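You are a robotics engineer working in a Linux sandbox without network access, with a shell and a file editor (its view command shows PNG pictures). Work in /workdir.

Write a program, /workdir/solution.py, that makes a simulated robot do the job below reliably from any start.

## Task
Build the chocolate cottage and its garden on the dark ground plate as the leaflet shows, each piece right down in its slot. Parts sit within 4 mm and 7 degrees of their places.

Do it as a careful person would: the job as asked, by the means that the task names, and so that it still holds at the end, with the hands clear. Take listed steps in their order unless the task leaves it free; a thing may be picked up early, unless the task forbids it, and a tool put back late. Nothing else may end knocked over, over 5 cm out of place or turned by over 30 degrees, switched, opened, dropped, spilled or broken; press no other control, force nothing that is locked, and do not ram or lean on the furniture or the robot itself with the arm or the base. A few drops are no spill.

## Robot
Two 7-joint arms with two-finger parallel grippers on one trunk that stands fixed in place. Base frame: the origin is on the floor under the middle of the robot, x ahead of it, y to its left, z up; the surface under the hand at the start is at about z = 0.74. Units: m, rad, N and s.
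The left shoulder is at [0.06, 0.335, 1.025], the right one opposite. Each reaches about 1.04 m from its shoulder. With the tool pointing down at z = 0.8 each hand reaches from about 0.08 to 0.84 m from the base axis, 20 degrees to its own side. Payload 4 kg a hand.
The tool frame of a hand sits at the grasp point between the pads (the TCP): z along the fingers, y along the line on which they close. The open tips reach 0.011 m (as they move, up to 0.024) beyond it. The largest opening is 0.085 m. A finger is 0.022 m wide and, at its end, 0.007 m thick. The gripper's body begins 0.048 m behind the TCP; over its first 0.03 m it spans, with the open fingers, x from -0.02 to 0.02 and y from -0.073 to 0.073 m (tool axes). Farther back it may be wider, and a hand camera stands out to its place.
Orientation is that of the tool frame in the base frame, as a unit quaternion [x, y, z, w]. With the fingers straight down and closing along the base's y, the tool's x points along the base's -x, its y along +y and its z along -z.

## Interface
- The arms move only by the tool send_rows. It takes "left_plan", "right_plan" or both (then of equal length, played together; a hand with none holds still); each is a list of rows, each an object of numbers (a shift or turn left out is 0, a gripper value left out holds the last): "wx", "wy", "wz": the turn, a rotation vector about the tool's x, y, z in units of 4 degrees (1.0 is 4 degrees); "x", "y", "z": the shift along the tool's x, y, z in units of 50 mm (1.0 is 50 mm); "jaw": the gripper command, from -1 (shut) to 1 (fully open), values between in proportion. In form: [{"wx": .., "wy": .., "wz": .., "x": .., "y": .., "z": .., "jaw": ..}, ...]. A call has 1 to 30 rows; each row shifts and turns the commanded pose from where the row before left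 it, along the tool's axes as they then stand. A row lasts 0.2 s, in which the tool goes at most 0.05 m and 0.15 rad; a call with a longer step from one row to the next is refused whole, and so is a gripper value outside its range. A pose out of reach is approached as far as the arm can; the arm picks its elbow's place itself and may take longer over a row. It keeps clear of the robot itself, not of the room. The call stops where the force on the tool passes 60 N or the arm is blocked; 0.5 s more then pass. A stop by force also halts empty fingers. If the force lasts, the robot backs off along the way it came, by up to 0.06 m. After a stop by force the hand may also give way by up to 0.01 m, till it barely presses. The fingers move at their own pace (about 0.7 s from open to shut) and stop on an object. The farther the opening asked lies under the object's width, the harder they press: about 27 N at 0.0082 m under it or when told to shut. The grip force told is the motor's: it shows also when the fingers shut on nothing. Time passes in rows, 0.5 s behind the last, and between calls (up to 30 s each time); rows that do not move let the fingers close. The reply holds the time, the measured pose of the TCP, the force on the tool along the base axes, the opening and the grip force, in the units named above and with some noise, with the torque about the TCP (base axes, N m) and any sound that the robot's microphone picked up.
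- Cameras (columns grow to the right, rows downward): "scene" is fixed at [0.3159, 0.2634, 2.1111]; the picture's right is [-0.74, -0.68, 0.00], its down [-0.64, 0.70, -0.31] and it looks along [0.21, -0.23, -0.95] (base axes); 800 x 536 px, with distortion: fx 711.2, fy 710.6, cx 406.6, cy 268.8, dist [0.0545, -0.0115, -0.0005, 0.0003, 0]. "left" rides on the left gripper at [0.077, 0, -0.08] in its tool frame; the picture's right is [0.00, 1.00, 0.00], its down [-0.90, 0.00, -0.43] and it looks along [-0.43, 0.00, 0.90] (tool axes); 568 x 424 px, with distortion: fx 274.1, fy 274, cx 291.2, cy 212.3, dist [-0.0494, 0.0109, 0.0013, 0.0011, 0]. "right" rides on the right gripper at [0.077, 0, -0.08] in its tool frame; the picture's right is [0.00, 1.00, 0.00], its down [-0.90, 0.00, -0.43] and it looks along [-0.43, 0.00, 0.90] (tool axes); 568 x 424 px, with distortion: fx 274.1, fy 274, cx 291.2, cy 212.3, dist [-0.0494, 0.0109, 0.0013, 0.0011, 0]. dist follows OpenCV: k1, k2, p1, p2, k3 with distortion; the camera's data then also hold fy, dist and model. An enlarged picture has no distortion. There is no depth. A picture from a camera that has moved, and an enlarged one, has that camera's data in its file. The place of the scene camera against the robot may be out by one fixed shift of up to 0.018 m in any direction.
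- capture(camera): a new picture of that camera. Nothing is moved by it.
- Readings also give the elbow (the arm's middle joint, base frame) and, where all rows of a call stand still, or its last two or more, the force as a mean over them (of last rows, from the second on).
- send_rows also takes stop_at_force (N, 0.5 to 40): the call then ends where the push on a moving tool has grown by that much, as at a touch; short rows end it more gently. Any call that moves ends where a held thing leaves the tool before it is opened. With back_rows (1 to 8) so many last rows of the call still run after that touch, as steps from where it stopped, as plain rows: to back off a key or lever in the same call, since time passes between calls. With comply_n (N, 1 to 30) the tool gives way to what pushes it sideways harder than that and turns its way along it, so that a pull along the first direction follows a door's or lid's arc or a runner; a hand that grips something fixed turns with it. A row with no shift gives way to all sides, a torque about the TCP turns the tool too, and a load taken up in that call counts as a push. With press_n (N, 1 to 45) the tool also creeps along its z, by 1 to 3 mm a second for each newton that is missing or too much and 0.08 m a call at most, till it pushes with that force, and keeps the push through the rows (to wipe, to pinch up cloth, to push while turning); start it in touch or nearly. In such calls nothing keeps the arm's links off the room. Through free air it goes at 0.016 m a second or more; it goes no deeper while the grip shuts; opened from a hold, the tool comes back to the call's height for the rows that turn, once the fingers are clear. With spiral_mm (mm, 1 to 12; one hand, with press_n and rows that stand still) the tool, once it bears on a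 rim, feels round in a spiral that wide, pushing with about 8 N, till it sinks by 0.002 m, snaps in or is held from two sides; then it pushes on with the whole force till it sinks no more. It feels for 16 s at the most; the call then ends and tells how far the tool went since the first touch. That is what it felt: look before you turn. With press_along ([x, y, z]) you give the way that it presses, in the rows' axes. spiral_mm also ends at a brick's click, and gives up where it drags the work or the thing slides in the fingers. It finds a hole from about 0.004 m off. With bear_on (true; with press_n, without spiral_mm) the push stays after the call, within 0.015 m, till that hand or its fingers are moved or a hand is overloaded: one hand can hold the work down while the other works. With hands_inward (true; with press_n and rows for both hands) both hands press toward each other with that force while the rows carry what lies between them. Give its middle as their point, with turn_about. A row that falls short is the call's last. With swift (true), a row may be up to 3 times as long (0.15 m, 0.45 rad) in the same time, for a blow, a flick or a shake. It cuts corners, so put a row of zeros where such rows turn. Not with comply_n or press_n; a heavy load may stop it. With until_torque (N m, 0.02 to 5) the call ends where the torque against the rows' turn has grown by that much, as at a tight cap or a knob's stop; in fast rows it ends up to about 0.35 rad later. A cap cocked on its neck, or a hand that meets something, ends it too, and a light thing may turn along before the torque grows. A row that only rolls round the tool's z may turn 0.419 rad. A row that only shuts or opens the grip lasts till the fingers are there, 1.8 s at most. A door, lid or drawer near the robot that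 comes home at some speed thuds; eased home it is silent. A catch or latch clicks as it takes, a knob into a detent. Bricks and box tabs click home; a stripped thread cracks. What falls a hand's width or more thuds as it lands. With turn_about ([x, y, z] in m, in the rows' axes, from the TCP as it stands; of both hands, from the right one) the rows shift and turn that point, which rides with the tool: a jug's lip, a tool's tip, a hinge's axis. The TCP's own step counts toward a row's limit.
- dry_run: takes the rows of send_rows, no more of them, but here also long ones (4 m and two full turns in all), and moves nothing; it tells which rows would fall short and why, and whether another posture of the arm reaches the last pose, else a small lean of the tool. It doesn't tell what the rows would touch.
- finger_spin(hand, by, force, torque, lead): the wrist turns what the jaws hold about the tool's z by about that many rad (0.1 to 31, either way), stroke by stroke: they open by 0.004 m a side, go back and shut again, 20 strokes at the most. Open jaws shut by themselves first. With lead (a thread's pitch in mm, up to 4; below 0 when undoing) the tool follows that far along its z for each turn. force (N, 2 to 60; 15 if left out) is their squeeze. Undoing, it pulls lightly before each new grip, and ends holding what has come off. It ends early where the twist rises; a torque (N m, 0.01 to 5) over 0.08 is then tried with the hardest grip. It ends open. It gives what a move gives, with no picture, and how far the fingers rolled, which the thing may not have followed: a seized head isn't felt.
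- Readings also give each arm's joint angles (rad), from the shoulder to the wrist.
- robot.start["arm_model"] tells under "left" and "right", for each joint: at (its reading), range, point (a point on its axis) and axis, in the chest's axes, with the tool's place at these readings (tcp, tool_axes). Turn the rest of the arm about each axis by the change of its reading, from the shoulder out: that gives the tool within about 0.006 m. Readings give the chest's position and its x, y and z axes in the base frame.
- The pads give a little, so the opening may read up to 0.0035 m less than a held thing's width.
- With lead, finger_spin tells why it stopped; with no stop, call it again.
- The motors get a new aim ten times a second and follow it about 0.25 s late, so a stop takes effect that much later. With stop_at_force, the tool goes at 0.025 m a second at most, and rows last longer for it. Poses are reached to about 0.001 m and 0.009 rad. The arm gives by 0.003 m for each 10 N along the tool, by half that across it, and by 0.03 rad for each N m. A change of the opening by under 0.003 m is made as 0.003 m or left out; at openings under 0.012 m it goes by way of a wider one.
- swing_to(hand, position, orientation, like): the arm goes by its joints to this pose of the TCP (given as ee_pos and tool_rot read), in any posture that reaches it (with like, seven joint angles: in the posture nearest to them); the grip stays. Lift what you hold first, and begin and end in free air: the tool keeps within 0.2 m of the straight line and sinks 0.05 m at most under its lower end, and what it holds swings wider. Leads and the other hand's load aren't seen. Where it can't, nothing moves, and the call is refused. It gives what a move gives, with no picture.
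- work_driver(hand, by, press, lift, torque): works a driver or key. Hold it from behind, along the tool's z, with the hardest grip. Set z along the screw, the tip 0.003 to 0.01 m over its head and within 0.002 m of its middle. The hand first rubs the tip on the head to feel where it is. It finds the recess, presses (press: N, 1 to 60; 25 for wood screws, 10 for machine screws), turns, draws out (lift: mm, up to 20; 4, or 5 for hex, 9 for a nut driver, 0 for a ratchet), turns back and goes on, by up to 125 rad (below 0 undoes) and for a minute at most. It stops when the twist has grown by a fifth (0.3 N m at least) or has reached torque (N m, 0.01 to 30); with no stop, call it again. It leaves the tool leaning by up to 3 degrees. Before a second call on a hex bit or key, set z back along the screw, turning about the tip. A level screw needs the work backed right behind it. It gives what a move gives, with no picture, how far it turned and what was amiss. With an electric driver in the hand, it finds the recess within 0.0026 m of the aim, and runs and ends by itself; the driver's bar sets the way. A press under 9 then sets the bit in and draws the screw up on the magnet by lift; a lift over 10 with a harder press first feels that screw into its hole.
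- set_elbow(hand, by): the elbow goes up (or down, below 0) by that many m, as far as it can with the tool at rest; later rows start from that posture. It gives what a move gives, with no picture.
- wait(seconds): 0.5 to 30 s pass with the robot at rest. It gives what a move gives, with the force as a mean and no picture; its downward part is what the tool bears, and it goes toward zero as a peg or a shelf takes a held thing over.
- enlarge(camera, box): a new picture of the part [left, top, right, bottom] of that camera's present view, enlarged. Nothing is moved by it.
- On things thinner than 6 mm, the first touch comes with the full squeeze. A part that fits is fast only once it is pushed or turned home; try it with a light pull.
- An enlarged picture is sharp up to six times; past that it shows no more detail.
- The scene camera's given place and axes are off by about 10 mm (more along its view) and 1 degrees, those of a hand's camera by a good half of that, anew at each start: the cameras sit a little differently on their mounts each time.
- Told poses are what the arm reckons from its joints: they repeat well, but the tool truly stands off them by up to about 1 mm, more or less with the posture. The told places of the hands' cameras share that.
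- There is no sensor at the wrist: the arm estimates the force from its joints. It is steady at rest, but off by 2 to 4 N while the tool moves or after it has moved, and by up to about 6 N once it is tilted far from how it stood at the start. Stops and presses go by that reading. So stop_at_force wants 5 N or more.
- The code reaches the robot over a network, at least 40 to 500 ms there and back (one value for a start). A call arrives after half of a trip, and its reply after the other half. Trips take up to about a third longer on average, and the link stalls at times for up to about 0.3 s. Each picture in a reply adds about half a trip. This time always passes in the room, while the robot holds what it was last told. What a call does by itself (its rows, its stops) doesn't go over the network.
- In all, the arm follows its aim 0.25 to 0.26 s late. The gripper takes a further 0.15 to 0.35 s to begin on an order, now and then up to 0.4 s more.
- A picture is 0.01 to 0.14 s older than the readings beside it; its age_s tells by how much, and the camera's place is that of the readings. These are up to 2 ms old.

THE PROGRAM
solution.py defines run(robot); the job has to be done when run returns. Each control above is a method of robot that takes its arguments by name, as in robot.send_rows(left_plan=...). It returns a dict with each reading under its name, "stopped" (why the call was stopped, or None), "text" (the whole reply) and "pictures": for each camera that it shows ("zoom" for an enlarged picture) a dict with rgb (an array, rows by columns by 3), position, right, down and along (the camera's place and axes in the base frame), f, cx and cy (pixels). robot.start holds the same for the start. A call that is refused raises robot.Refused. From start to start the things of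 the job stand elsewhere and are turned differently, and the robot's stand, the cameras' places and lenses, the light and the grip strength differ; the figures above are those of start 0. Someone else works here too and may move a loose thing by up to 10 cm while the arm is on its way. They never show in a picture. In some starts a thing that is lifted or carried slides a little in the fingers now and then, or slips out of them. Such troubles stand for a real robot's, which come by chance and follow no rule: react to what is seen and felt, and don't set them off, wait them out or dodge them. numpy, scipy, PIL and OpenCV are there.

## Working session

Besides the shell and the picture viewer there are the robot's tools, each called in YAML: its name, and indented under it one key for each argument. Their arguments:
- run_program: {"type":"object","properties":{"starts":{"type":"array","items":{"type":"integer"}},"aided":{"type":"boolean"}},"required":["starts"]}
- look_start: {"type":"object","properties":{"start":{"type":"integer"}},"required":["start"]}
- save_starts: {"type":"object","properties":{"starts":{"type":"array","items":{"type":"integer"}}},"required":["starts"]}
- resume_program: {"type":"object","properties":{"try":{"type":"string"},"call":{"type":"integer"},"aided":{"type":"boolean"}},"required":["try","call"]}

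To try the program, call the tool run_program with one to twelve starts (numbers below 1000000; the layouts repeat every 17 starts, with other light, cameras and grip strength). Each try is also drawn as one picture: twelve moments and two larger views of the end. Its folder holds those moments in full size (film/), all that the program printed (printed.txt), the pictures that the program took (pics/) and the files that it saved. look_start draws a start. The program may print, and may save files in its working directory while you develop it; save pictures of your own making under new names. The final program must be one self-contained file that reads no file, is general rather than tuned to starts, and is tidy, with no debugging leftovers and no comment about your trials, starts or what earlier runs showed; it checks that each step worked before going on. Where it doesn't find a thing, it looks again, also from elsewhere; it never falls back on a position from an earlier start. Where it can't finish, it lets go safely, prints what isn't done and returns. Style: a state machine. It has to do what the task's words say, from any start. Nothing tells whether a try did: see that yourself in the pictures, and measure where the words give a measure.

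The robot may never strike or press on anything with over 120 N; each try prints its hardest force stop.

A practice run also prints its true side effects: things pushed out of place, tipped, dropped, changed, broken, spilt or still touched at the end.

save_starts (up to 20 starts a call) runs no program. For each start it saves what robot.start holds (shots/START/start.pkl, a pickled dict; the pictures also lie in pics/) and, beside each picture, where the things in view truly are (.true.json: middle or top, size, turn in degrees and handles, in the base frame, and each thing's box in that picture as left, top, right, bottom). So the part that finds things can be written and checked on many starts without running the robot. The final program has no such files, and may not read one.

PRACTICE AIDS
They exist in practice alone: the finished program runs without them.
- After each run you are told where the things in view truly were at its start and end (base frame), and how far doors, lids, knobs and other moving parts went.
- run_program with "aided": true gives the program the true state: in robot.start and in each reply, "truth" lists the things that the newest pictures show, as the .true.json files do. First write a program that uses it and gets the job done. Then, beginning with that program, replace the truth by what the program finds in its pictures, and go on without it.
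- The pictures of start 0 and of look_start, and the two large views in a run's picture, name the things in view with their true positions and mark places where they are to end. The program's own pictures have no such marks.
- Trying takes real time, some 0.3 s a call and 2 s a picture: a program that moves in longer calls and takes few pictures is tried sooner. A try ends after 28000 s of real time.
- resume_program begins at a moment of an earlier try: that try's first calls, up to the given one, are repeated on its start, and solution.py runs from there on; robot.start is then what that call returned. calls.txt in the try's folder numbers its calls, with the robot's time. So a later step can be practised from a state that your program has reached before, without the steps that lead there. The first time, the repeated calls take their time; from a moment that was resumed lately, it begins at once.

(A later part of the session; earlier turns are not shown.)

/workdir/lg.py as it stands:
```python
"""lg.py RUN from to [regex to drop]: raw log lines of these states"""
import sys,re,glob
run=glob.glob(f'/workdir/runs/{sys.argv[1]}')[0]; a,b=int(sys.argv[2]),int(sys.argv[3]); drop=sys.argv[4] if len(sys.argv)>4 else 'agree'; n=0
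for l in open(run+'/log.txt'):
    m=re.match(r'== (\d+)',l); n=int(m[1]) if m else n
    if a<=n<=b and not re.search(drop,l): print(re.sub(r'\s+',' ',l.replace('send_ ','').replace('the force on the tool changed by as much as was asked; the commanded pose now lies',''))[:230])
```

run_program:
  starts: [25,26,27,28,29,30,31,32]
  aided: true

```text
start 25: the program ran to its end; ended at 1531 s after 816 calls; force stops 0; side effects: none; picture: runs/018_start25/film.png
truly, at the start (base frame, m): chocolate ground plate middle [0.685, -0.059, 0.748], turned -81.0 degrees; chocolate gable middle [0.723, 0.297, 0.792], turned -89.0 degrees; chocolate gable middle [0.673, 0.296, 0.792], turned -89.0 degrees; chocolate side wall middle [0.623, 0.295, 0.775], turned -89.0 degrees; chocolate side wall middle [0.573, 0.295, 0.775], turned -89.0 degrees; pink chocolate door middle [0.575, 0.175, 0.77], turned -89.0 degrees; chocolate chimney middle [0.71, 0.177, 0.799], turned -89.0 degrees; toadstool stalk middle [0.64, 0.176, 0.76], turned -89.0 degrees; lower tree half middle [0.648, -0.298, 0.787], turned -88.0 degrees; upper tree half middle [0.652, -0.388, 0.794], turned -88.0 degrees; chocolate fence middle [0.598, -0.3, 0.762], turned -88.0 degrees; chocolate fence middle [0.602, -0.39, 0.762], turned -88.0 degrees; chocolate fence middle [0.548, -0.302, 0.762], turned -88.0 degrees; chocolate roof middle [0.757, -0.288, 0.749], turned -83.0 degrees; chocolate roof middle [0.774, -0.384, 0.749], turned -75.0 degrees; wafer roll middle [0.67, -0.489, 0.745], turned -117.0 degrees
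truly, at the end (base frame, m): chocolate ground plate middle [0.685, -0.059, 0.748], turned -81.0 degrees; chocolate gable middle [0.662, -0.067, 0.796], turned -81.0 degrees; chocolate gable middle [0.753, -0.054, 0.796], turned -81.0 degrees; chocolate side wall middle [0.702, -0.027, 0.779], turned 9.0 degrees; chocolate side wall middle [0.713, -0.094, 0.779], turned 9.0 degrees; pink chocolate door middle [0.652, -0.069, 0.774], turned -81.0 degrees; chocolate chimney middle [0.736, -0.129, 0.803], turned -171.0 degrees; toadstool stalk middle [0.672, -0.156, 0.764], turned -96.0 degrees; lower tree half middle [0.697, 0.03, 0.791], turned -81.0 degrees; upper tree half middle [0.697, 0.03, 0.798], turned -171.0 degrees; chocolate fence middle [0.599, 0.019, 0.766], turned -81.0 degrees; chocolate fence middle [0.62, -0.119, 0.766], turned -81.0 degrees; chocolate fence middle [0.606, -0.031, 0.766], turned -81.0 degrees; chocolate roof middle [0.711, -0.083, 0.824], turned -81.0 degrees; chocolate roof middle [0.703, -0.038, 0.824], turned 99.0 degrees; wafer roll middle [0.707, -0.061, 0.85], turned -81.0 degrees
The back gable is in its place.
The front gable is in its place.
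The right wall is in its place.
The left wall is in its place.
The chimney is in its place.
The door is in its place.
The right roof is in its place.
The left roof is in its place.
The chimney top is in its place.
The wafer roll is in its place.
The toadstool stalk is in its place.
The lower tree half is in its place.
The toadstool hat is in its place.
The upper tree half is in its place.
The middle fence is in its place.
The left fence is in its place.
Setback in PICK: the fence slipped out of the right hand
The right fence is in its place.
The cottage and its garden are built.
END t 1531.2 calls 816 pics 255 cpu 226

start 26: the program ran to its end; ended at 1880 s after 855 calls; force stops 0; side effects: none; picture: runs/018_start26/film.png
truly, at the start (base frame, m): chocolate ground plate middle [0.697, -0.046, 0.748], turned -76.0 degrees; chocolate gable middle [0.735, 0.346, 0.792], turned -74.0 degrees; chocolate gable middle [0.687, 0.332, 0.792], turned -74.0 degrees; chocolate side wall middle [0.639, 0.319, 0.775], turned -74.0 degrees; chocolate side wall middle [0.59, 0.305, 0.775], turned -74.0 degrees; pink chocolate door middle [0.623, 0.19, 0.77], turned -74.0 degrees; chocolate chimney middle [0.753, 0.226, 0.799], turned -74.0 degrees; toadstool stalk middle [0.686, 0.207, 0.76], turned -74.0 degrees; lower tree half middle [0.657, -0.305, 0.787], turned -102.0 degrees; upper tree half middle [0.639, -0.393, 0.794], turned -102.0 degrees; chocolate fence middle [0.608, -0.294, 0.762], turned -102.0 degrees; chocolate fence middle [0.59, -0.382, 0.762], turned -102.0 degrees; chocolate fence middle [0.559, -0.284, 0.762], turned -102.0 degrees; chocolate roof middle [0.777, -0.266, 0.749], turned -89.0 degrees; chocolate roof middle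 [0.852, -0.359, 0.749], turned -107.0 degrees; wafer roll middle [0.761, -0.462, 0.745], turned -111.0 degrees
truly, at the end (base frame, m): chocolate ground plate middle [0.697, -0.046, 0.748], turned -76.0 degrees; chocolate gable middle [0.675, -0.057, 0.796], turned -76.0 degrees; chocolate gable middle [0.764, -0.034, 0.796], turned -76.0 degrees; chocolate side wall middle [0.728, -0.079, 0.779], turned 15.0 degrees; pink chocolate door middle [0.665, -0.06, 0.774], turned -76.0 degrees; chocolate chimney middle [0.755, -0.111, 0.803], turned -76.0 degrees; toadstool stalk middle [0.693, -0.144, 0.764], turned -75.0 degrees; lower tree half middle [0.7, 0.043, 0.791], turned -74.0 degrees; upper tree half middle [0.7, 0.043, 0.798], turned -165.0 degrees; chocolate fence middle [0.638, -0.113, 0.766], turned -76.0 degrees; chocolate fence middle [0.603, 0.023, 0.766], turned -75.0 degrees; chocolate fence middle [0.615, -0.026, 0.766], turned -76.0 degrees; chocolate roof middle [0.725, -0.068, 0.824], turned -76.0 degrees; chocolate roof middle [0.714, -0.024, 0.824], turned 104.0 degrees; wafer roll middle [0.719, -0.046, 0.85], turned -76.0 degrees; chimney top middle [0.755, -0.111, 0.858], turned -67.0 degrees
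The back gable is in its place.
The front gable is in its place.
The right wall is in its place.
The left wall is in its place.
The chimney is in its place.
The door is in its place.
Setback in CARRY: the left arm was stopped: stopped (right hand): the held thing left the tool; the commanded pose is now the measured one
The right roof is in its place.
Setback in PICK: the roof slipped out of the right hand
The left roof is in its place.
The chimney top is in its place.
The wafer roll is in its place.
The toadstool stalk is in its place.
The lower tree half is in its place.
The toadstool hat is in its place.
The upper tree half is in its place.
The middle fence is in its place.
The left fence is in its place.
The right fence is in its place.
The cottage and its garden are built.
END t 1879.6 calls 855 pics 267 cpu 230

start 27: the program ran to its end; ended at 1432 s after 784 calls; force stops 0; side effects: none; picture: runs/018_start27/film.png
truly, at the start (base frame, m): chocolate ground plate middle [0.669, -0.074, 0.748], turned -93.0 degrees; chocolate gable middle [0.71, 0.306, 0.792], turned -83.0 degrees; chocolate gable middle [0.661, 0.3, 0.792], turned -83.0 degrees; chocolate side wall middle [0.611, 0.294, 0.775], turned -83.0 degrees; chocolate side wall middle [0.561, 0.288, 0.775], turned -83.0 degrees; pink chocolate door middle [0.576, 0.169, 0.77], turned -83.0 degrees; chocolate chimney middle [0.71, 0.185, 0.799], turned -83.0 degrees; toadstool stalk middle [0.64, 0.177, 0.76], turned -83.0 degrees; lower tree half middle [0.668, -0.318, 0.787], turned -97.0 degrees; upper tree half middle [0.658, -0.407, 0.794], turned -97.0 degrees; chocolate fence middle [0.619, -0.312, 0.762], turned -97.0 degrees; chocolate fence middle [0.608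, -0.401, 0.762], turned -97.0 degrees; chocolate fence middle [0.569, -0.306, 0.762], turned -97.0 degrees; chocolate roof middle [0.78, -0.282, 0.749], turned -83.0 degrees; chocolate roof middle [0.79, -0.372, 0.749], turned -84.0 degrees; wafer roll middle [0.897, -0.463, 0.745], turned -60.0 degrees
truly, at the end (base frame, m): chocolate ground plate middle [0.669, -0.074, 0.748], turned -93.0 degrees; chocolate gable middle [0.644, -0.078, 0.796], turned -93.0 degrees; chocolate gable middle [0.737, -0.082, 0.796], turned -93.0 degrees; chocolate side wall middle [0.689, -0.114, 0.779], turned -3.0 degrees; pink chocolate door middle [0.634, -0.077, 0.774], turned -93.0 degrees; chocolate chimney middle [0.705, -0.153, 0.803], turned -93.0 degrees; toadstool stalk middle [0.636, -0.166, 0.764], turned -99.0 degrees; lower tree half middle [0.699, 0.011, 0.791], turned -93.0 degrees; upper tree half middle [0.699, 0.01, 0.798], turned 177.0 degrees; chocolate fence middle [0.593, -0.12, 0.766], turned -93.0 degrees; chocolate fence middle [0.6, 0.02, 0.766], turned -93.0 degrees; chocolate fence middle [0.597, -0.03, 0.766], turned -93.0 degrees; chocolate roof middle [0.687, -0.103, 0.824], turned -93.0 degrees; chocolate roof middle [0.691, -0.057, 0.824], turned 87.0 degrees; wafer roll middle [0.692, -0.08, 0.85], turned -93.0 degrees; chimney top middle [0.706, -0.153, 0.858], turned -79.0 degrees
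The back gable is in its place.
The front gable is in its place.
The right wall is in its place.
The left wall is in its place.
The chimney is in its place.
The door is in its place.
The right roof is in its place.
The left roof is in its place.
The chimney top is in its place.
The wafer roll is in its place.
The toadstool stalk is in its place.
The lower tree half is in its place.
The toadstool hat is in its place.
The upper tree half is in its place.
The middle fence is in its place.
The left fence is in its place.
The right fence is in its place.
The cottage and its garden are built.
END t 1431.8 calls 783 pics 253 cpu 227

start 28: the program ran to its end; ended at 1176 s after 609 calls; force stops 0; side effects: ct roof1 broken; picture: runs/018_start28/film.png
truly, at the start (base frame, m): chocolate ground plate middle [0.663, -0.052, 0.748], turned -101.0 degrees; chocolate gable middle [0.747, 0.33, 0.792], turned -86.0 degrees; chocolate gable middle [0.698, 0.327, 0.792], turned -86.0 degrees; chocolate side wall middle [0.648, 0.324, 0.775], turned -86.0 degrees; chocolate side wall middle [0.598, 0.32, 0.775], turned -86.0 degrees; pink chocolate door middle [0.606, 0.201, 0.77], turned -86.0 degrees; chocolate chimney middle [0.74, 0.209, 0.799], turned -86.0 degrees; toadstool stalk middle [0.671, 0.205, 0.76], turned -86.0 degrees; lower tree half middle [0.638, -0.295, 0.787], turned -89.0 degrees; upper tree half middle [0.64, -0.385, 0.794], turned -89.0 degrees; chocolate fence middle [0.588, -0.297, 0.762], turned -89.0 degrees; chocolate fence middle [0.59, -0.386, 0.762], turned -89.0 degrees; chocolate fence middle [0.538, -0.298, 0.762], turned -89.0 degrees; chocolate roof middle [0.801, -0.275, 0.749], turned -68.0 degrees; chocolate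 roof middle [0.792, -0.393, 0.749], turned -95.0 degrees; wafer roll middle [0.739, -0.481, 0.745], turned -122.0 degrees
truly, at the end (base frame, m): chocolate ground plate middle [0.663, -0.052, 0.748], turned -101.0 degrees; chocolate gable middle [0.638, -0.052, 0.796], turned -101.0 degrees; chocolate gable middle [0.728, -0.07, 0.796], turned -101.0 degrees; chocolate side wall middle [0.69, -0.028, 0.779], turned -11.0 degrees; chocolate side wall middle [0.677, -0.094, 0.78], turned -11.0 degrees; pink chocolate door middle [0.628, -0.05, 0.774], turned -102.0 degrees; chocolate chimney middle [0.687, -0.136, 0.803], turned -102.0 degrees; toadstool stalk middle [0.67, 0.205, 0.76], turned -86.0 degrees; lower tree half middle [0.638, -0.295, 0.787], turned -89.0 degrees; upper tree half middle [0.64, -0.385, 0.794], turned -89.0 degrees; chocolate fence middle [0.588, -0.297, 0.762], turned -89.0 degrees; chocolate fence middle [0.59, -0.386, 0.762], turned -89.0 degrees; chocolate fence middle [0.538, -0.298, 0.762], turned -89.0 degrees; chocolate roof middle [0.677, -0.088, 0.824], turned -106.0 degrees; chocolate roof middle [0.689, -0.038, 0.822], turned 79.0 degrees; wafer roll middle [0.683, -0.058, 0.848], turned -101.0 degrees
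The back gable is in its place.
The front gable is in its place.
The right wall is in its place.
The left wall is in its place.
The chimney is in its place.
The door is in its place.
Setback in PICK: the roof is no longer where it was
The right roof is in its place.
The left roof is in its place.
The chimney top is in its place.
Setback in CHECK: the wafer roll is not in its place
Setback in CARRY: the wafer roll is not seen in the hand
Setback in CHOOSE: no grip takes the right roof to its place
Setback in CHOOSE: no grip takes the right roof to its place
Setback in CHOOSE: no grip takes the right roof to its place
Setback in CHOOSE: no grip takes the right roof to its place
Setback in CHOOSE: no grip takes the right roof to its place
Setback in CHOOSE: no grip takes the right roof to its place
Setback in CHOOSE: no grip takes the right roof to its place
Setback in CHOOSE: no grip takes the right roof to its place
Setback in CHOOSE: no grip takes the right roof to its place
Setback in CHOOSE: no grip takes the right roof to its place
Setback in CHOOSE: no grip takes the right roof to its place
Setback in CHOOSE: no grip takes the right roof to its place
Not done: right roof, wafer roll, toadstool stalk, lower tree half, toadstool hat, upper tree half, middle fence, left fence, right fence
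END t 1175.7 calls 609 pics 198 cpu 170

start 29: the program ran to its end; ended at 1726 s after 854 calls; force stops 0; side effects: none; picture: runs/018_start29/film.png
truly, at the start (base frame, m): chocolate ground plate middle [0.669, -0.032, 0.748], turned -95.0 degrees; chocolate gable middle [0.764, 0.335, 0.792], turned -96.0 degrees; chocolate gable middle [0.714, 0.34, 0.792], turned -96.0 degrees; chocolate side wall middle [0.665, 0.346, 0.775], turned -96.0 degrees; chocolate side wall middle [0.615, 0.352, 0.775], turned -96.0 degrees; pink chocolate door middle [0.601, 0.232, 0.77], turned -96.0 degrees; chocolate chimney middle [0.736, 0.217, 0.799], turned -96.0 degrees; toadstool stalk middle [0.666, 0.225, 0.76], turned -96.0 degrees; lower tree half middle [0.66, -0.302, 0.787], turned -83.0 degrees; upper tree half middle [0.671, -0.392, 0.794], turned -83.0 degrees; chocolate fence middle [0.61, -0.309, 0.762], turned -83.0 degrees; chocolate fence middle [0.621, -0.398, 0.762], turned -83.0 degrees; chocolate fence middle [0.561, -0.315, 0.762], turned -83.0 degrees; chocolate roof middle [0.821, -0.244, 0.749], turned -103.0 degrees; chocolate roof middle [0.79, -0.338, 0.749], turned -93.0 degrees; wafer roll middle [0.663, -0.498, 0.745], turned -83.0 degrees
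truly, at the end (base frame, m): chocolate ground plate middle [0.669, -0.032, 0.748], turned -95.0 degrees; chocolate gable middle [0.645, -0.035, 0.796], turned -95.0 degrees; chocolate gable middle [0.736, -0.043, 0.796], turned 85.0 degrees; chocolate side wall middle [0.688, -0.073, 0.779], turned -5.0 degrees; pink chocolate door middle [0.635, -0.034, 0.774], turned -95.0 degrees; chocolate chimney middle [0.703, -0.113, 0.803], turned -95.0 degrees; toadstool stalk middle [0.633, -0.123, 0.764], turned -111.0 degrees; lower tree half middle [0.701, 0.052, 0.791], turned -95.0 degrees; upper tree half middle [0.702, 0.052, 0.798], turned -5.0 degrees; chocolate fence middle [0.603, 0.064, 0.766], turned -95.0 degrees; chocolate fence middle [0.591, -0.075, 0.766], turned 85.0 degrees; chocolate fence middle [0.599, 0.015, 0.766], turned -95.0 degrees; chocolate roof middle [0.693, -0.015, 0.823], turned 85.0 degrees; chocolate roof middle [0.688, -0.062, 0.824], turned -95.0 degrees; wafer roll middle [0.69, -0.036, 0.849], turned -95.0 degrees; chimney top middle [0.702, -0.112, 0.858], turned -131.0 degrees
The back gable is in its place.
The front gable is in its place.
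The right wall is in its place.
Setback in CARRY: the side wall slipped out of the left hand
The left wall is in its place.
The chimney is in its place.
The door is in its place.
The right roof is in its place.
The left roof is in its place.
The chimney top is in its place.
The wafer roll is in its place.
The toadstool stalk is in its place.
The lower tree half is in its place.
The toadstool hat is in its place.
The upper tree half is in its place.
The middle fence is in its place.
The left fence is in its place.
Setback in CARRY: the fence slipped out of the right hand
The right fence is in its place.
The cottage and its garden are built.
END t 1726.3 calls 854 pics 273 cpu 248

start 30: the program ran to its end; ended at 1624 s after 820 calls; force stops 0; side effects: none; picture: runs/018_start30/film.png
truly, at the start (base frame, m): chocolate ground plate middle [0.699, -0.062, 0.748], turned -94.0 degrees; chocolate gable middle [0.755, 0.285, 0.792], turned -102.0 degrees; chocolate gable middle [0.706, 0.295, 0.792], turned -102.0 degrees; chocolate side wall middle [0.657, 0.305, 0.775], turned -102.0 degrees; chocolate side wall middle [0.608, 0.315, 0.775], turned -102.0 degrees; pink chocolate door middle [0.584, 0.198, 0.77], turned -102.0 degrees; chocolate chimney middle [0.716, 0.171, 0.799], turned -102.0 degrees; toadstool stalk middle [0.648, 0.185, 0.76], turned -102.0 degrees; lower tree half middle [0.664, -0.316, 0.787], turned -103.0 degrees; upper tree half middle [0.644, -0.404, 0.794], turned -103.0 degrees; chocolate fence middle [0.616, -0.305, 0.762], turned -103.0 degrees; chocolate fence middle [0.595, -0.393, 0.762], turned -103.0 degrees; chocolate fence middle [0.567, -0.294, 0.762], turned -103.0 degrees; chocolate roof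 middle [0.785, -0.256, 0.749], turned -100.0 degrees; chocolate roof middle [0.861, -0.384, 0.749], turned -94.0 degrees; wafer roll middle [0.651, -0.502, 0.745], turned -81.0 degrees
truly, at the end (base frame, m): chocolate ground plate middle [0.699, -0.062, 0.748], turned -94.0 degrees; chocolate gable middle [0.675, -0.065, 0.796], turned -94.0 degrees; chocolate gable middle [0.767, -0.072, 0.796], turned -95.0 degrees; chocolate side wall middle [0.718, -0.102, 0.779], turned -4.0 degrees; pink chocolate door middle [0.665, -0.064, 0.774], turned -94.0 degrees; chocolate chimney middle [0.733, -0.142, 0.803], turned 176.0 degrees; toadstool stalk middle [0.664, -0.154, 0.764], turned -122.0 degrees; lower tree half middle [0.731, 0.022, 0.791], turned -97.0 degrees; upper tree half middle [0.731, 0.023, 0.798], turned 176.0 degrees; chocolate fence middle [0.622, -0.106, 0.766], turned -94.0 degrees; chocolate fence middle [0.633, 0.034, 0.766], turned -94.0 degrees; chocolate fence middle [0.629, -0.016, 0.766], turned -94.0 degrees; chocolate roof middle [0.718, -0.091, 0.824], turned -94.0 degrees; chocolate roof middle [0.723, -0.045, 0.823], turned 86.0 degrees; wafer roll middle [0.721, -0.067, 0.849], turned -94.0 degrees; chimney top middle [0.734, -0.142, 0.858], turned -71.0 degrees
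The back gable is in its place.
The front gable is in its place.
The right wall is in its place.
The left wall is in its place.
The chimney is in its place.
The door is in its place.
The right roof is in its place.
The left roof is in its place.
The chimney top is in its place.
The wafer roll is in its place.
The toadstool stalk is in its place.
The lower tree half is in its place.
The toadstool hat is in its place.
The upper tree half is in its place.
The middle fence is in its place.
The left fence is in its place.
The right fence is in its place.
The cottage and its garden are built.
END t 1623.4 calls 820 pics 277 cpu 247

start 31: the program ran to its end; ended at 1427 s after 783 calls; force stops 0; side effects: none; picture: runs/018_start31/film.png
truly, at the start (base frame, m): chocolate ground plate middle [0.696, -0.059, 0.748], turned -88.0 degrees; chocolate gable middle [0.742, 0.31, 0.792], turned -79.0 degrees; chocolate gable middle [0.693, 0.301, 0.792], turned -79.0 degrees; chocolate side wall middle [0.644, 0.291, 0.775], turned -79.0 degrees; chocolate side wall middle [0.595, 0.281, 0.775], turned -79.0 degrees; pink chocolate door middle [0.619, 0.163, 0.77], turned -79.0 degrees; chocolate chimney middle [0.751, 0.19, 0.799], turned -79.0 degrees; toadstool stalk middle [0.682, 0.176, 0.76], turned -79.0 degrees; lower tree half middle [0.66, -0.267, 0.787], turned -90.0 degrees; upper tree half middle [0.659, -0.357, 0.794], turned -90.0 degrees; chocolate fence middle [0.61, -0.267, 0.762], turned -90.0 degrees; chocolate fence middle [0.609, -0.357, 0.762], turned -90.0 degrees; chocolate fence middle [0.56, -0.266, 0.762], turned -90.0 degrees; chocolate roof middle [0.792, -0.285, 0.749], turned -88.0 degrees; chocolate roof middle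 [0.775, -0.389, 0.749], turned -98.0 degrees; wafer roll middle [0.82, -0.488, 0.745], turned -50.0 degrees
truly, at the end (base frame, m): chocolate ground plate middle [0.696, -0.058, 0.748], turned -88.0 degrees; chocolate gable middle [0.672, -0.065, 0.796], turned -88.0 degrees; chocolate gable middle [0.764, -0.06, 0.796], turned -88.0 degrees; chocolate side wall middle [0.719, -0.097, 0.779], turned 2.0 degrees; pink chocolate door middle [0.661, -0.065, 0.774], turned -88.0 degrees; chocolate chimney middle [0.739, -0.134, 0.803], turned 2.0 degrees; toadstool stalk middle [0.672, -0.154, 0.764], turned -87.0 degrees; lower tree half middle [0.717, 0.029, 0.791], turned -89.0 degrees; upper tree half middle [0.717, 0.03, 0.798], turned -178.0 degrees; chocolate fence middle [0.624, -0.111, 0.766], turned -88.0 degrees; chocolate fence middle [0.619, 0.029, 0.766], turned -88.0 degrees; chocolate fence middle [0.62, -0.021, 0.766], turned -88.0 degrees; chocolate roof middle [0.717, -0.04, 0.824], turned 93.0 degrees; chocolate roof middle [0.719, -0.085, 0.824], turned -87.0 degrees; wafer roll middle [0.718, -0.063, 0.85], turned -87.0 degrees; chimney top middle [0.739, -0.134, 0.858], turned -90.0 degrees
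The back gable is in its place.
The front gable is in its place.
The right wall is in its place.
The left wall is in its place.
The chimney is in its place.
The door is in its place.
The right roof is in its place.
The left roof is in its place.
The chimney top is in its place.
The wafer roll is in its place.
The toadstool stalk is in its place.
The lower tree half is in its place.
The toadstool hat is in its place.
The upper tree half is in its place.
The middle fence is in its place.
The left fence is in its place.
The right fence is in its place.
The cottage and its garden are built.
END t 1427.0 calls 783 pics 262 cpu 225

start 32: the program ran to its end; ended at 1395 s after 792 calls; force stops 0; side effects: none; picture: runs/018_start32/film.png
truly, at the start (base frame, m): chocolate ground plate middle [0.707, -0.065, 0.748], turned -97.0 degrees; chocolate gable middle [0.724, 0.307, 0.792], turned -79.0 degrees; chocolate gable middle [0.675, 0.297, 0.792], turned -79.0 degrees; chocolate side wall middle [0.626, 0.288, 0.775], turned -79.0 degrees; chocolate side wall middle [0.577, 0.278, 0.775], turned -79.0 degrees; pink chocolate door middle [0.6, 0.16, 0.77], turned -79.0 degrees; chocolate chimney middle [0.732, 0.186, 0.799], turned -79.0 degrees; toadstool stalk middle [0.664, 0.173, 0.76], turned -79.0 degrees; lower tree half middle [0.681, -0.289, 0.787], turned -93.0 degrees; upper tree half middle [0.676, -0.379, 0.794], turned -93.0 degrees; chocolate fence middle [0.631, -0.287, 0.762], turned -93.0 degrees; chocolate fence middle [0.626, -0.376, 0.762], turned -93.0 degrees; chocolate fence middle [0.581, -0.284, 0.762], turned -93.0 degrees; chocolate roof middle [0.784, -0.265, 0.749], turned -85.0 degrees; chocolate roof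 middle [0.795, -0.387, 0.749], turned -104.0 degrees; wafer roll middle [0.692, -0.49, 0.745], turned -72.0 degrees
truly, at the end (base frame, m): chocolate ground plate middle [0.707, -0.065, 0.748], turned -97.0 degrees; chocolate gable middle [0.682, -0.067, 0.796], turned -97.0 degrees; chocolate gable middle [0.773, -0.078, 0.796], turned -97.0 degrees; chocolate side wall middle [0.732, -0.039, 0.779], turned -7.0 degrees; chocolate side wall middle [0.723, -0.106, 0.779], turned -7.0 degrees; pink chocolate door middle [0.672, -0.065, 0.774], turned -97.0 degrees; chocolate chimney middle [0.737, -0.146, 0.803], turned -7.0 degrees; toadstool stalk middle [0.667, -0.154, 0.764], turned -101.0 degrees; lower tree half middle [0.742, 0.018, 0.791], turned -97.0 degrees; upper tree half middle [0.742, 0.017, 0.798], turned 173.0 degrees; chocolate fence middle [0.627, -0.105, 0.766], turned -97.0 degrees; chocolate fence middle [0.644, 0.034, 0.766], turned -97.0 degrees; chocolate fence middle [0.638, -0.016, 0.766], turned -97.0 degrees; chocolate roof middle [0.724, -0.095, 0.824], turned -97.0 degrees; chocolate roof middle [0.731, -0.05, 0.824], turned 83.0 degrees; wafer roll middle [0.728, -0.072, 0.85], turned -97.0 degrees
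The back gable is in its place.
The front gable is in its place.
The right wall is in its place.
The left wall is in its place.
The chimney is in its place.
The door is in its place.
The right roof is in its place.
The left roof is in its place.
The chimney top is in its place.
The wafer roll is in its place.
The toadstool stalk is in its place.
The lower tree half is in its place.
The toadstool hat is in its place.
The upper tree half is in its place.
The middle fence is in its place.
The left fence is in its place.
The right fence is in its place.
The cottage and its garden are built.
END t 1395.3 calls 792 pics 257 cpu 228
```

```bash
cd /workdir; python3 sm.py '018_start28' 40 | cut -c1-330 | head -24; wc -l /tmp/drop2.txt
```

```text
# 018_start28
 I 55/0.5 A 55/1.1 55/0.6 I 13/0.6 A I* 8/0.3 A 12/0.7 I* 8/0.4 A 12/0.8 11/0.5 I 0/0.3 SEAT[-0.04 0.14 -0.13 -0.02 -0.01 -0.13]
51 chimney t445: 1.3 l w20 30 0 72 -> l w20 30 0 116  5.0 | 117/2.2 A 12/1.0 11/0.8 I 1/0.9 SEAT[ 0.32 0.15 -0. -0.08 -0.05 0.38]
59 door t519: 1.8 l w26 15 0 70 -> l w26 15 0 131  3.3 | 130/1.5 A 12/0.3 I -1/0.2 SEAT[-0.08 -0.26 -0.02 -0.08 -0.02 0.08]
67 right roof t578: 1.6 r w57 15 0 70 -> r w57 42 35 72  2.3 | !!69 SETBACK the roof is no longer where it was 70RECOVER
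71 right roof t598: 72SURVEY
73 right roof t608: 1.7 r w57 15 0 70 -> r w57 42 35 72  1.9 | 83/0.3 A 17/0.8 I 1/0.5 SEAT[-0.29 -0.31 0.14 -0.04 -0.45 0.03]
81 left roof t672: 9.4 r w57 45 0 70 -> l w57 42 0 72 MEET [724.  75. 836.] 1.9 | 109/5.1 A 18/1.0 17/0.9 I 1/1.1 SEAT[ 0.04 -0.18 0.38 0.13 0.03 0.03]
90 chimney top t784: 1.9 l w17 45 0 70 -> l w17 45 0 40  4.0 | 40/1.1 A 13/0.1 I 0/0.3 SEAT[-0.15 -0.24 0.22 0.01 -0.11 0. ]
98 wafer roll t882: 3.1 r w11 15 0 70 -> r w11 15 0 40  4.9 | 43/2.0 A 12/1.2 I 4/1.5 !!105 SETBACK the wafer roll is not in its place 106RECOVER
107 wafer roll t970: 108SURVEY
109 wafer roll t1022: 7.3 r w11 15 0 70 -> r w11 15 0 40  6.0 | !!112 SETBACK the wafer roll is not seen in the hand 113RECOVER
114 wafer roll t1075: 115SURVEY
116 right roof t1122: 117SURVEY
118 right roof t1151: !!118 SETBACK no grip takes the right roof to its place 119RECOVER
120 right roof t1151: !!120 SETBACK no grip takes the right roof to its place 121RECOVER
122 right roof t1151: !!122 SETBACK no grip takes the right roof to its place 123RECOVER
124 right roof t1151: !!124 SETBACK no grip takes the right roof to its place 125RECOVER
126 right roof t1151: !!126 SETBACK no grip takes the right roof to its place 127RECOVER
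128 right roof t1151: !!128 SETBACK no grip takes the right roof to its place 129RECOVER
130 right roof t1151: !!130 SETBACK no grip takes the right roof to its place 131RECOVER
132 right roof t1151: !!132 SETBACK no grip takes the right roof to its place 133RECOVER
134 right roof t1151: !!134 SETBACK no grip takes the right roof to its place 135RECOVER
136 right roof t1151: !!136 SETBACK no grip takes the right roof to its place 137RECOVER
160 /tmp/drop2.txt
```

View /workdir/runs/018_start28/film.png

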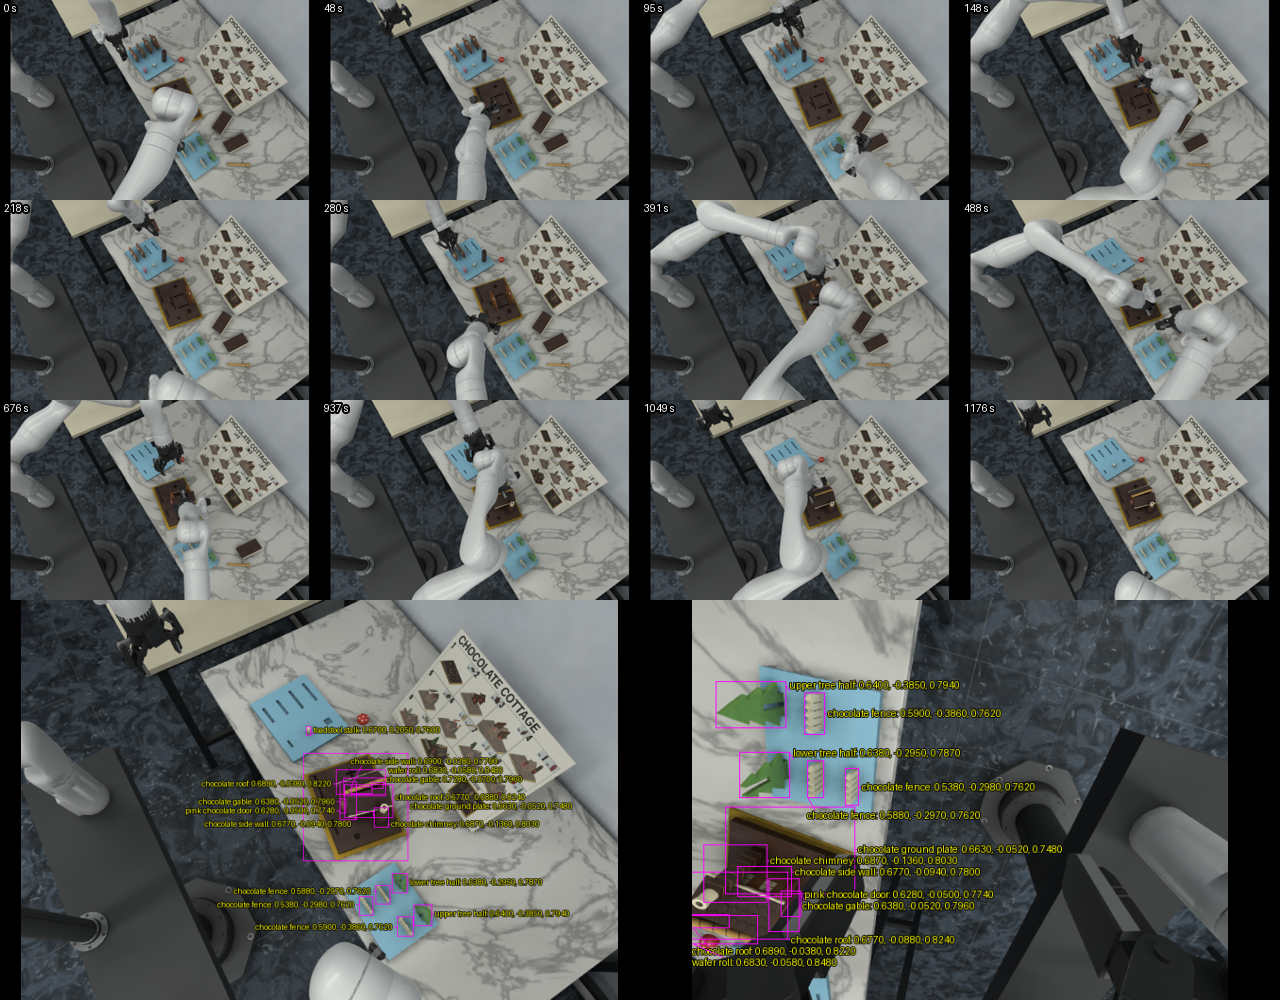

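```bash
cd /workdir && python3 lg.py 018_start28 102 117 zzz | cut -c1-190; grep -h "SEAT wafer" runs/018_*/log.txt runs/016_*/log.txt
```

```text
== 102 ALIGN [wafer roll] call 519 t 932 cpu 123 
 520 r n1 [679. -60.2 916.4] F [ 0. 0. -2.] open 10.8 0.7 t 935 
 521 r n8 [678.2 -61.2 885.3] F [ 0. -3. 1.] open 10.8 0.6 t 937 
 agree ground plate 0.96 n643 pic168 [-0. 0.2 0.4 0. -0. -0.1] [ 0.2 0.3 -0. 0.1 -0. 0. ] 
 agree wafer roll 0.97 n130 pic168 
 agree wafer roll 0.97 n130 pic168 
 MEASURE h 12.1 stray 1.24 off [ 0.83 12.09 0.69 -0.12 0.19 0.01] inhand [-1.18 -1.01 0.56 0.09 -0.26 0.18] plate [ 663.42 -52.85 -100.94] 
== 103 INSERT [wafer roll] call 523 t 937 cpu 125 
 524 r n5 [678. -61. 876.6] F [-0. -2. 1.] open 10.8 0.6 t 941 
 agree ground plate 0.96 n610 pic170 [ 0.1 0.2 0.6 0.1 -0.1 -0.1] [ 0.2 0.4 -0.2 0.1 0. 0. ] 
 agree wafer roll 0.99 n124 pic170 
 agree wafer roll 0.98 n125 pic170 
 MEASURE h 4.0 stray 1.51 off [ 1. 3.96 0.86 -0.07 0.24 -0.02] inhand [-1.03 -0.98 0.21 0.1 -0.16 0.15] plate [ 663.58 -52.78 -100.95] 
== 104 RELEASE [wafer roll] call 526 t 941 cpu 126 
 527 r n1 jaw [677.9 -60.9 877.5] F [-0. -2. 1.] open 17.6 0.2 t 944 
 528 r n4 [677.4 -61.4 896.9] F [ 1. -1. 2.] open 17.6 0.1 t 946 
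 529 r n1 [678.3 -61. 915.9] F [ 1. -1. 2.] open 17.6 0.1 t 947 
== 105 CHECK [toadstool stalk] call 529 t 947 cpu 126 
 530 r n1 jaw [678.3 -61.1 915.9] F [ 1. -1. 2.] open 85.2 0.2 t 948 
 agree ground plate 0.91 n596 pic172 [ 0. 0.1 0.2 0. -0. -0. ] [ 0.2 0.5 -0.3 0.2 0. -0. ] 
 agree wafer roll 0.97 n103 pic172 
 agree wafer roll 0.97 n103 pic172 
 533 swing r n0 [ 399.5 -400.5 1020.1] F [ 2. -1. 1.] open 85.2 0.0 t 954 dq 0.06 
 534 swing l n0 [644.1 -5.7 965.4] F [-1. -2. 1.] open 85.2 0.0 t 967 dq 0.03 
 536 swing r n0 [ 659.3 -135.4 985.6] F [-1. -2. 1.] open 85.2 0.0 t 970 dq 0.01 
 agree wafer roll 0.95 n233 pic174 
 agree wafer roll 0.95 n233 pic174 
 SETBACK the wafer roll is not in its place 
== 106 RECOVER [wafer roll] call 537 t 970 cpu 129 
== 107 CHOOSE [wafer roll] call 537 t 970 cpu 129 
== 108 SURVEY [wafer roll] call 537 t 970 cpu 129 
 538 swing l n0 [653.5 47.5 932.9] F [-1. -2. 1.] open 85.2 0.1 t 974 dq 0.02 
 540 swing r n0 [ 685. -158.7 962.2] F [1. 1. 0.] open 85.2 0.0 t 978 dq 0.06 
 542 swing l n0 [541.7 -54.7 908.4] F [ 0. -1. 2.] open 85.2 0.0 t 982 dq 0.06 
 544 swing r n0 [ 637.9 -122.1 984.6] F [-2. -2. 1.] open 85.2 0.1 t 996 dq 0.02 
 546 l n2 [503.2 -23.3 907.8] F [-0. -2. -0.] open 85.2 0.1 t 998 
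 547 swing l n0 [646.5 49.9 954. ] F [-2. -3. -0.] open 85.2 0.1 t 1009 dq 0.08 
 548 l n2 [691.1 28.2 954.7] F [-2. -1. 1.] open 85.2 0.2 t 1010 
 550 swing r n0 [ 688.2 -159. 970.1] F [-1. -2. 2.] open 85.2 0.0 t 1022 dq 0.05 
 agree wafer roll 0.92 n157 pic180 
 agree wafer roll 0.71 n151 pic180 
 agree wafer roll 0.58 n168 pic180 
 agree wafer roll 0.53 n184 pic180 
 agree wafer roll 0.36 n47 pic180 
 agree ground plate 0.99 n727 pic180 [ 0.7 0.6 0.1 0. -0.1 0. ] [-0.2 0.5 0.6 0.1 0. -0.1] [ 0.7 0.5 0.2 -0. -0.1 -0.1] [ 0.5 0.1 0.6 0. -0.1 -0.1] [ 0.6 -0.1 -0.2 0.1 -0.1 0. ] [-0.5 0.7 0.
 agree roof 0.94 n220 pic180 
 agree roof 0.90 n403 pic180 
 agree chimney top 0.98 n195 pic180 
 agree gable 0.74 n31 pic180 
 agree gable 0.83 n48 pic180 
 agree side wall 0.98 n46 pic180 
 agree side wall 0.98 n42 pic180 
 agree chimney 0.89 n87 pic180 
 agree door 1.00 n52 pic180 
 ground plate [663.5 -52.9 748.5] yaw -101.0 tilt 0.0 
 house rack [675.7 268.7 746. ] yaw -86.3 tilt 0.0 
 garden rack [ 588.8 -336.9 746. ] yaw -88.5 tilt 0.0 
 wafer roll [683.9 -58.4 848.5] yaw 79.0 tilt 89.9 
 toadstool hat [837.3 164.7 749.6] yaw -0.7 tilt 0.0 
 level 0.7400080219683858 [ -2.93 8.13 -11.85 0.14 -0.05 -0.51] [ 2.51 -0.14 8.61 -0.31 -0.3 0.45] 
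== 109 CHOOSE [wafer roll] call 551 t 1022 cpu 135 
 PLAN 7.3 right w11 tilt 15 back 0 rise 70 -> right w11 tilt 15 back 0 rise 40 cpu 6.0 
== 110 LOCATE [wafer roll] call 551 t 1022 cpu 141 
 552 swing l n0 [ 399.9 400.2 1020.8] F [-1. -0. 2.] open 85.2 0.1 t 1036 dq 0.07 
 553 swing r n0 [608.6 -43.4 982.4] F [ 1. -0. 1.] open 85.2 0.0 t 1040 dq 0.10 
 agree ground plate 0.97 n452 pic181 [-0. -0. 0.1 0. -0. -0. ] 
 agree wafer roll 1.00 n63 pic181 
 AT wafer roll [684.1 -58.6 848.5] yaw 79.0 tilt 89.9 
 TRUE wafer roll [683. -58. 848.] -101.0 90 
== 111 PICK [wafer roll] call 554 t 1040 cpu 141 
 555 r n1 jaw [608.8 -43.7 982.4] F [ 1. -0. 1.] open 22.8 0.0 t 1042 
 556 r n2 [620.7 -46.4 938.6] F [-1. -0. 1.] open 22.8 0.0 t 1043 
 557 r n8 [621.1 -46.3 909. ] F [ 1. -1. 2.] open 22.8 0.1 t 1046 
 agree wafer roll 1.00 n98 pic182 
 559 r n10 [620.4 -46.2 869.2] F [-0. -1. 0.] open 22.8 0.1 t 1049 
 560 r n1 jaw [621.1 -47. 871.5] F [ 0. -3. 2.] open 10.0 1.2 t 1050 
 567 r n4 [620.7 -46.3 889.9] F [ 1. -1. 0.] open 9.6 0.1 t 1059 
 568 r n2 [620.9 -47. 938.8] F [2. 1. 1.] open 9.6 0.0 t 1060 
== 112 CARRY [wafer roll] call 568 t 1060 cpu 142 
 569 r n2 [620.2 -46.6 990.8] F [1. 0. 0.] open 9.6 0.1 t 1061 
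 570 swing r n0 [660.3 72.3 989.5] F [-0. -0. 0.] open 9.6 0.0 t 1063 dq 0.07 
 571 swing r n0 [621.2 -50.1 990.2] F [ 2. -2. 0.] open 9.6 0.0 t 1066 dq 0.08 
 572 swing l n0 [663.1 80.2 982.9] F [-2. -2. 1.] open 85.2 0.0 t 1069 dq 0.10 
 agree ground plate 0.88 n501 pic184 [ 0.1 -0. 0.1 -0. -0.1 -0. ] [ 0.1 0.3 -0.3 0.1 -0. -0.1] 
 agree wafer roll 0.21 n161 pic184 
 agree wafer roll 0.23 n160 pic184 
 agree wafer roll 0.26 n95 pic184 
 agree wafer roll 0.27 n144 pic184 
 agree wafer roll 0.30 n89 pic184 
 agree wafer roll 0.24 n159 pic184 
 agree wafer roll 0.17 n95 pic184 
 agree wafer roll 0.22 n160 pic184 
 SETBACK the wafer roll is not seen in the hand 
== 113 RECOVER [wafer roll] call 574 t 1069 cpu 144 
== 114 CHOOSE [wafer roll] call 577 t 1075 cpu 144 
== 115 SURVEY [wafer roll] call 577 t 1075 cpu 144 
 578 r n1 jaw [621.2 -49.7 990. ] F [ 1. -2. -0.] open 85.2 0.1 t 1077 
 579 swing r n0 [ 686.1 -166.1 962.6] F [-0. -0. 2.] open 85.2 0.1 t 1080 dq 0.00 
 581 swing l n0 [613.9 11. 936.9] F [-0. -3. 1.] open 85.2 0.0 t 1083 dq 0.01 
 583 swing l n0 [543. -61.7 908.1] F [ 1. -2. 1.] open 85.2 0.2 t 1096 dq 0.06 
 585 swing l n0 [667. 14.1 963.7] F [-2. -1. 1.] open 85.2 0.0 t 1102 dq 0.08 
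 587 r n2 [ 678.4 -117. 993.7] F [0. 1. 1.] open 85.2 0.1 t 1104 
 589 swing r n0 [ 399.7 -400.4 1020. ] F [ 1. -1. -0.] open 85.2 0.1 t 1108 dq 0.07 
 590 swing l n0 [600.2 -97.2 953.4] F [ 1. -0. 0.] open 85.2 0.0 t 1112 dq 0.02 
 agree wafer roll 0.99 n178 pic190 
 agree wafer roll 0.98 n179 pic190 
 agree wafer roll 0.71 n199 pic190 
 agree wafer roll 0.99 n178 pic190 
 agree wafer roll 0.80 n187 pic190 
 agree ground plate 0.98 n778 pic190 [0. 0.2 0.7 0. 0.1 0. ] [-0.1 -0. -0.2 0.1 0. -0.2] [ 0.6 0.4 0.1 -0. -0.1 -0.1] [-0.2 0.4 -0.5 0.1 0. -0. ] [-0.1 0.3 0.4 0.1 0. -0. ] [ 0.1 0.6 0.2 0.1
 agree roof 0.91 n186 pic190 
 agree roof 0.31 n342 pic190 
 agree roof 0.00 n0 pic190 
 agree roof 0.00 n0 pic190 
 agree roof 0.00 n0 pic190 
 agree roof 0.00 n0 pic190 
 592 swing l n0 [592.3 -80.4 931.3] F [-0. -0. 0.] open 85.2 0.1 t 1118 dq 0.06 
 594 swing r n0 [ 680.1 -143.9 971.2] F [-1. -0. 0.] open 85.2 0.0 t 1122 dq 0.06 
 agree roof 0.33 n228 pic192 
 agree roof 0.97 n228 pic192 
 agree roof 0.97 n228 pic192 
 agree chimney top 1.00 n185 pic192 
 agree gable 0.50 n16 pic192 
 agree gable 0.92 n60 pic192 
 agree side wall 0.80 n35 pic192 
 agree side wall 0.94 n16 pic192 
 agree chimney 0.71 n70 pic192 
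 agree door 1.00 n84 pic192 
 ground plate [662.9 -52.9 748.5] yaw -101.0 tilt 0.0 
 house rack [675.7 268.7 746. ] yaw -86.3 tilt 0.0 
 garden rack [ 588.8 -336.9 746. ] yaw -88.5 tilt 0.0 
 wafer roll [683.3 -58.7 848.4] yaw -101.0 tilt 89.9 
 toadstool hat [837.3 164.7 749.6] yaw -0.7 tilt 0.0 
 level 0.7400080219683858 [ -2.93 8.13 -11.85 0.14 -0.05 -0.51] [ 2.51 -0.14 8.61 -0.31 -0.3 0.45] 
== 116 CHOOSE [right roof] call 595 t 1122 cpu 150 
== 117 SURVEY [right roof] call 595 t 1122 cpu 150 
 596 swing r n0 [ 677.4 -243.4 924.1] F [1. 0. 0.] open 85.2 0.0 t 1125 dq 0.07 
 598 swing l n0 [646.8 19.1 933. ] F [-1. -1. 1.] open 85.2 0.0 t 1129 dq 0.04 
 600 swing l n0 [534.9 -84.3 908.3] F [-0. -1. -0.] open 85.2 0.0 t 1133 dq 0.06 
 602 swing l n0 [616.9 -63.8 944.1] F [-2. -3. 0.] open 85.2 0.1 t 1138 dq 0.05 
 604 r n2 [ 685.2 -190.7 949.8] F [-1. -1. 0.] open 85.2 0.0 t 1139 
 606 swing l n0 [631.9 -48.5 947.5] F [-0. -1. 1.] open 85.2 0.1 t 1151 dq 0.08 
 agree roof 0.94 n298 pic198 
 agree roof 0.92 n297 pic198 
 agree roof 0.34 n246 pic198 
 agree roof 0.30 n149 pic198 
 agree roof 0.35 n293 pic198 
 agree ground plate 0.97 n645 pic198 [ 0.5 0.2 0.4 0. -0. -0. ] [ 0.4 0.3 -0.2 0. -0.1 -0. ] [ 0.5 0.4 0. -0. -0. -0.1] [-1. 0.4 -0.1 0.1 0. -0.1] [ 0.2 0.2 0. 0.1 -0. -0.1] [ 0.4 -0.2 -0.3 
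 agree roof 0.96 n238 pic198 
 agree wafer roll 0.97 n265 pic198 
 agree chimney top 0.98 n170 pic198 
 agree gable 0.56 n34 pic198 
 agree gable 1.00 n68 pic198 
 agree side wall 0.88 n40 pic198 
 agree side wall 0.00 n8 pic198 
 agree chimney 0.75 n123 pic198 
 agree door 1.00 n75 pic198 
 ground plate [662.9 -52.9 748.5] yaw -101.0 tilt 0.0 
 house rack [675.7 268.7 746. ] yaw -86.3 tilt 0.0 
 garden rack [ 588.8 -336.9 746. ] yaw -88.5 tilt 0.0 
 roof [677.3 -88.2 824.2] yaw -106.0 tilt 38.5 
 wafer roll [683.3 -58.7 848.4] yaw -101.0 tilt 89.9 
 toadstool hat [837.3 164.7 749.6] yaw -0.7 tilt 0.0 
 level 0.7400080219683858 [ -2.93 8.13 -11.85 0.14 -0.05 -0.51] [ 2.51 -0.14 8.61 -0.31 -0.3 0.45] 
    SEAT wafer roll [ 0.01 -0.23 -0.06 -0.02  0.1   0.  ]
    SEAT wafer roll [-0.14  0.23  0.12 -0.02 -0.08 -0.  ]
    SEAT wafer roll [-0.09  0.33  0.22  0.07  0.1   0.01]
    SEAT wafer roll [-1.48  0.72 -0.16 -0.06  0.01  0.01]
    SEAT wafer roll [-1.03  0.27 -0.22  0.01 -0.09  0.  ]
    SEAT wafer roll [-0.03  0.26 -0.   -0.    0.16 -0.  ]
    SEAT wafer roll [-0.03 -0.33 -0.14 -0.08 -0.03  0.01]
    SEAT wafer roll [-0.05 -0.2  -0.23 -0.05 -0.04  0.01]
    SEAT wafer roll [-0.01  0.29 -0.09  0.03 -0.06 -0.  ]
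    SEAT wafer roll [-1.46 -0.52 -0.03 -0.07 -0.04  0.01]
    SEAT wafer roll [-0.48 -0.48 -0.19 -0.04  0.09  0.01]
    SEAT wafer roll [-1.41  0.71 -0.12 -0.03 -0.01  0.  ]
    SEAT wafer roll [-0.06  0.29  0.2   0.02 -0.1  -0.01]
```

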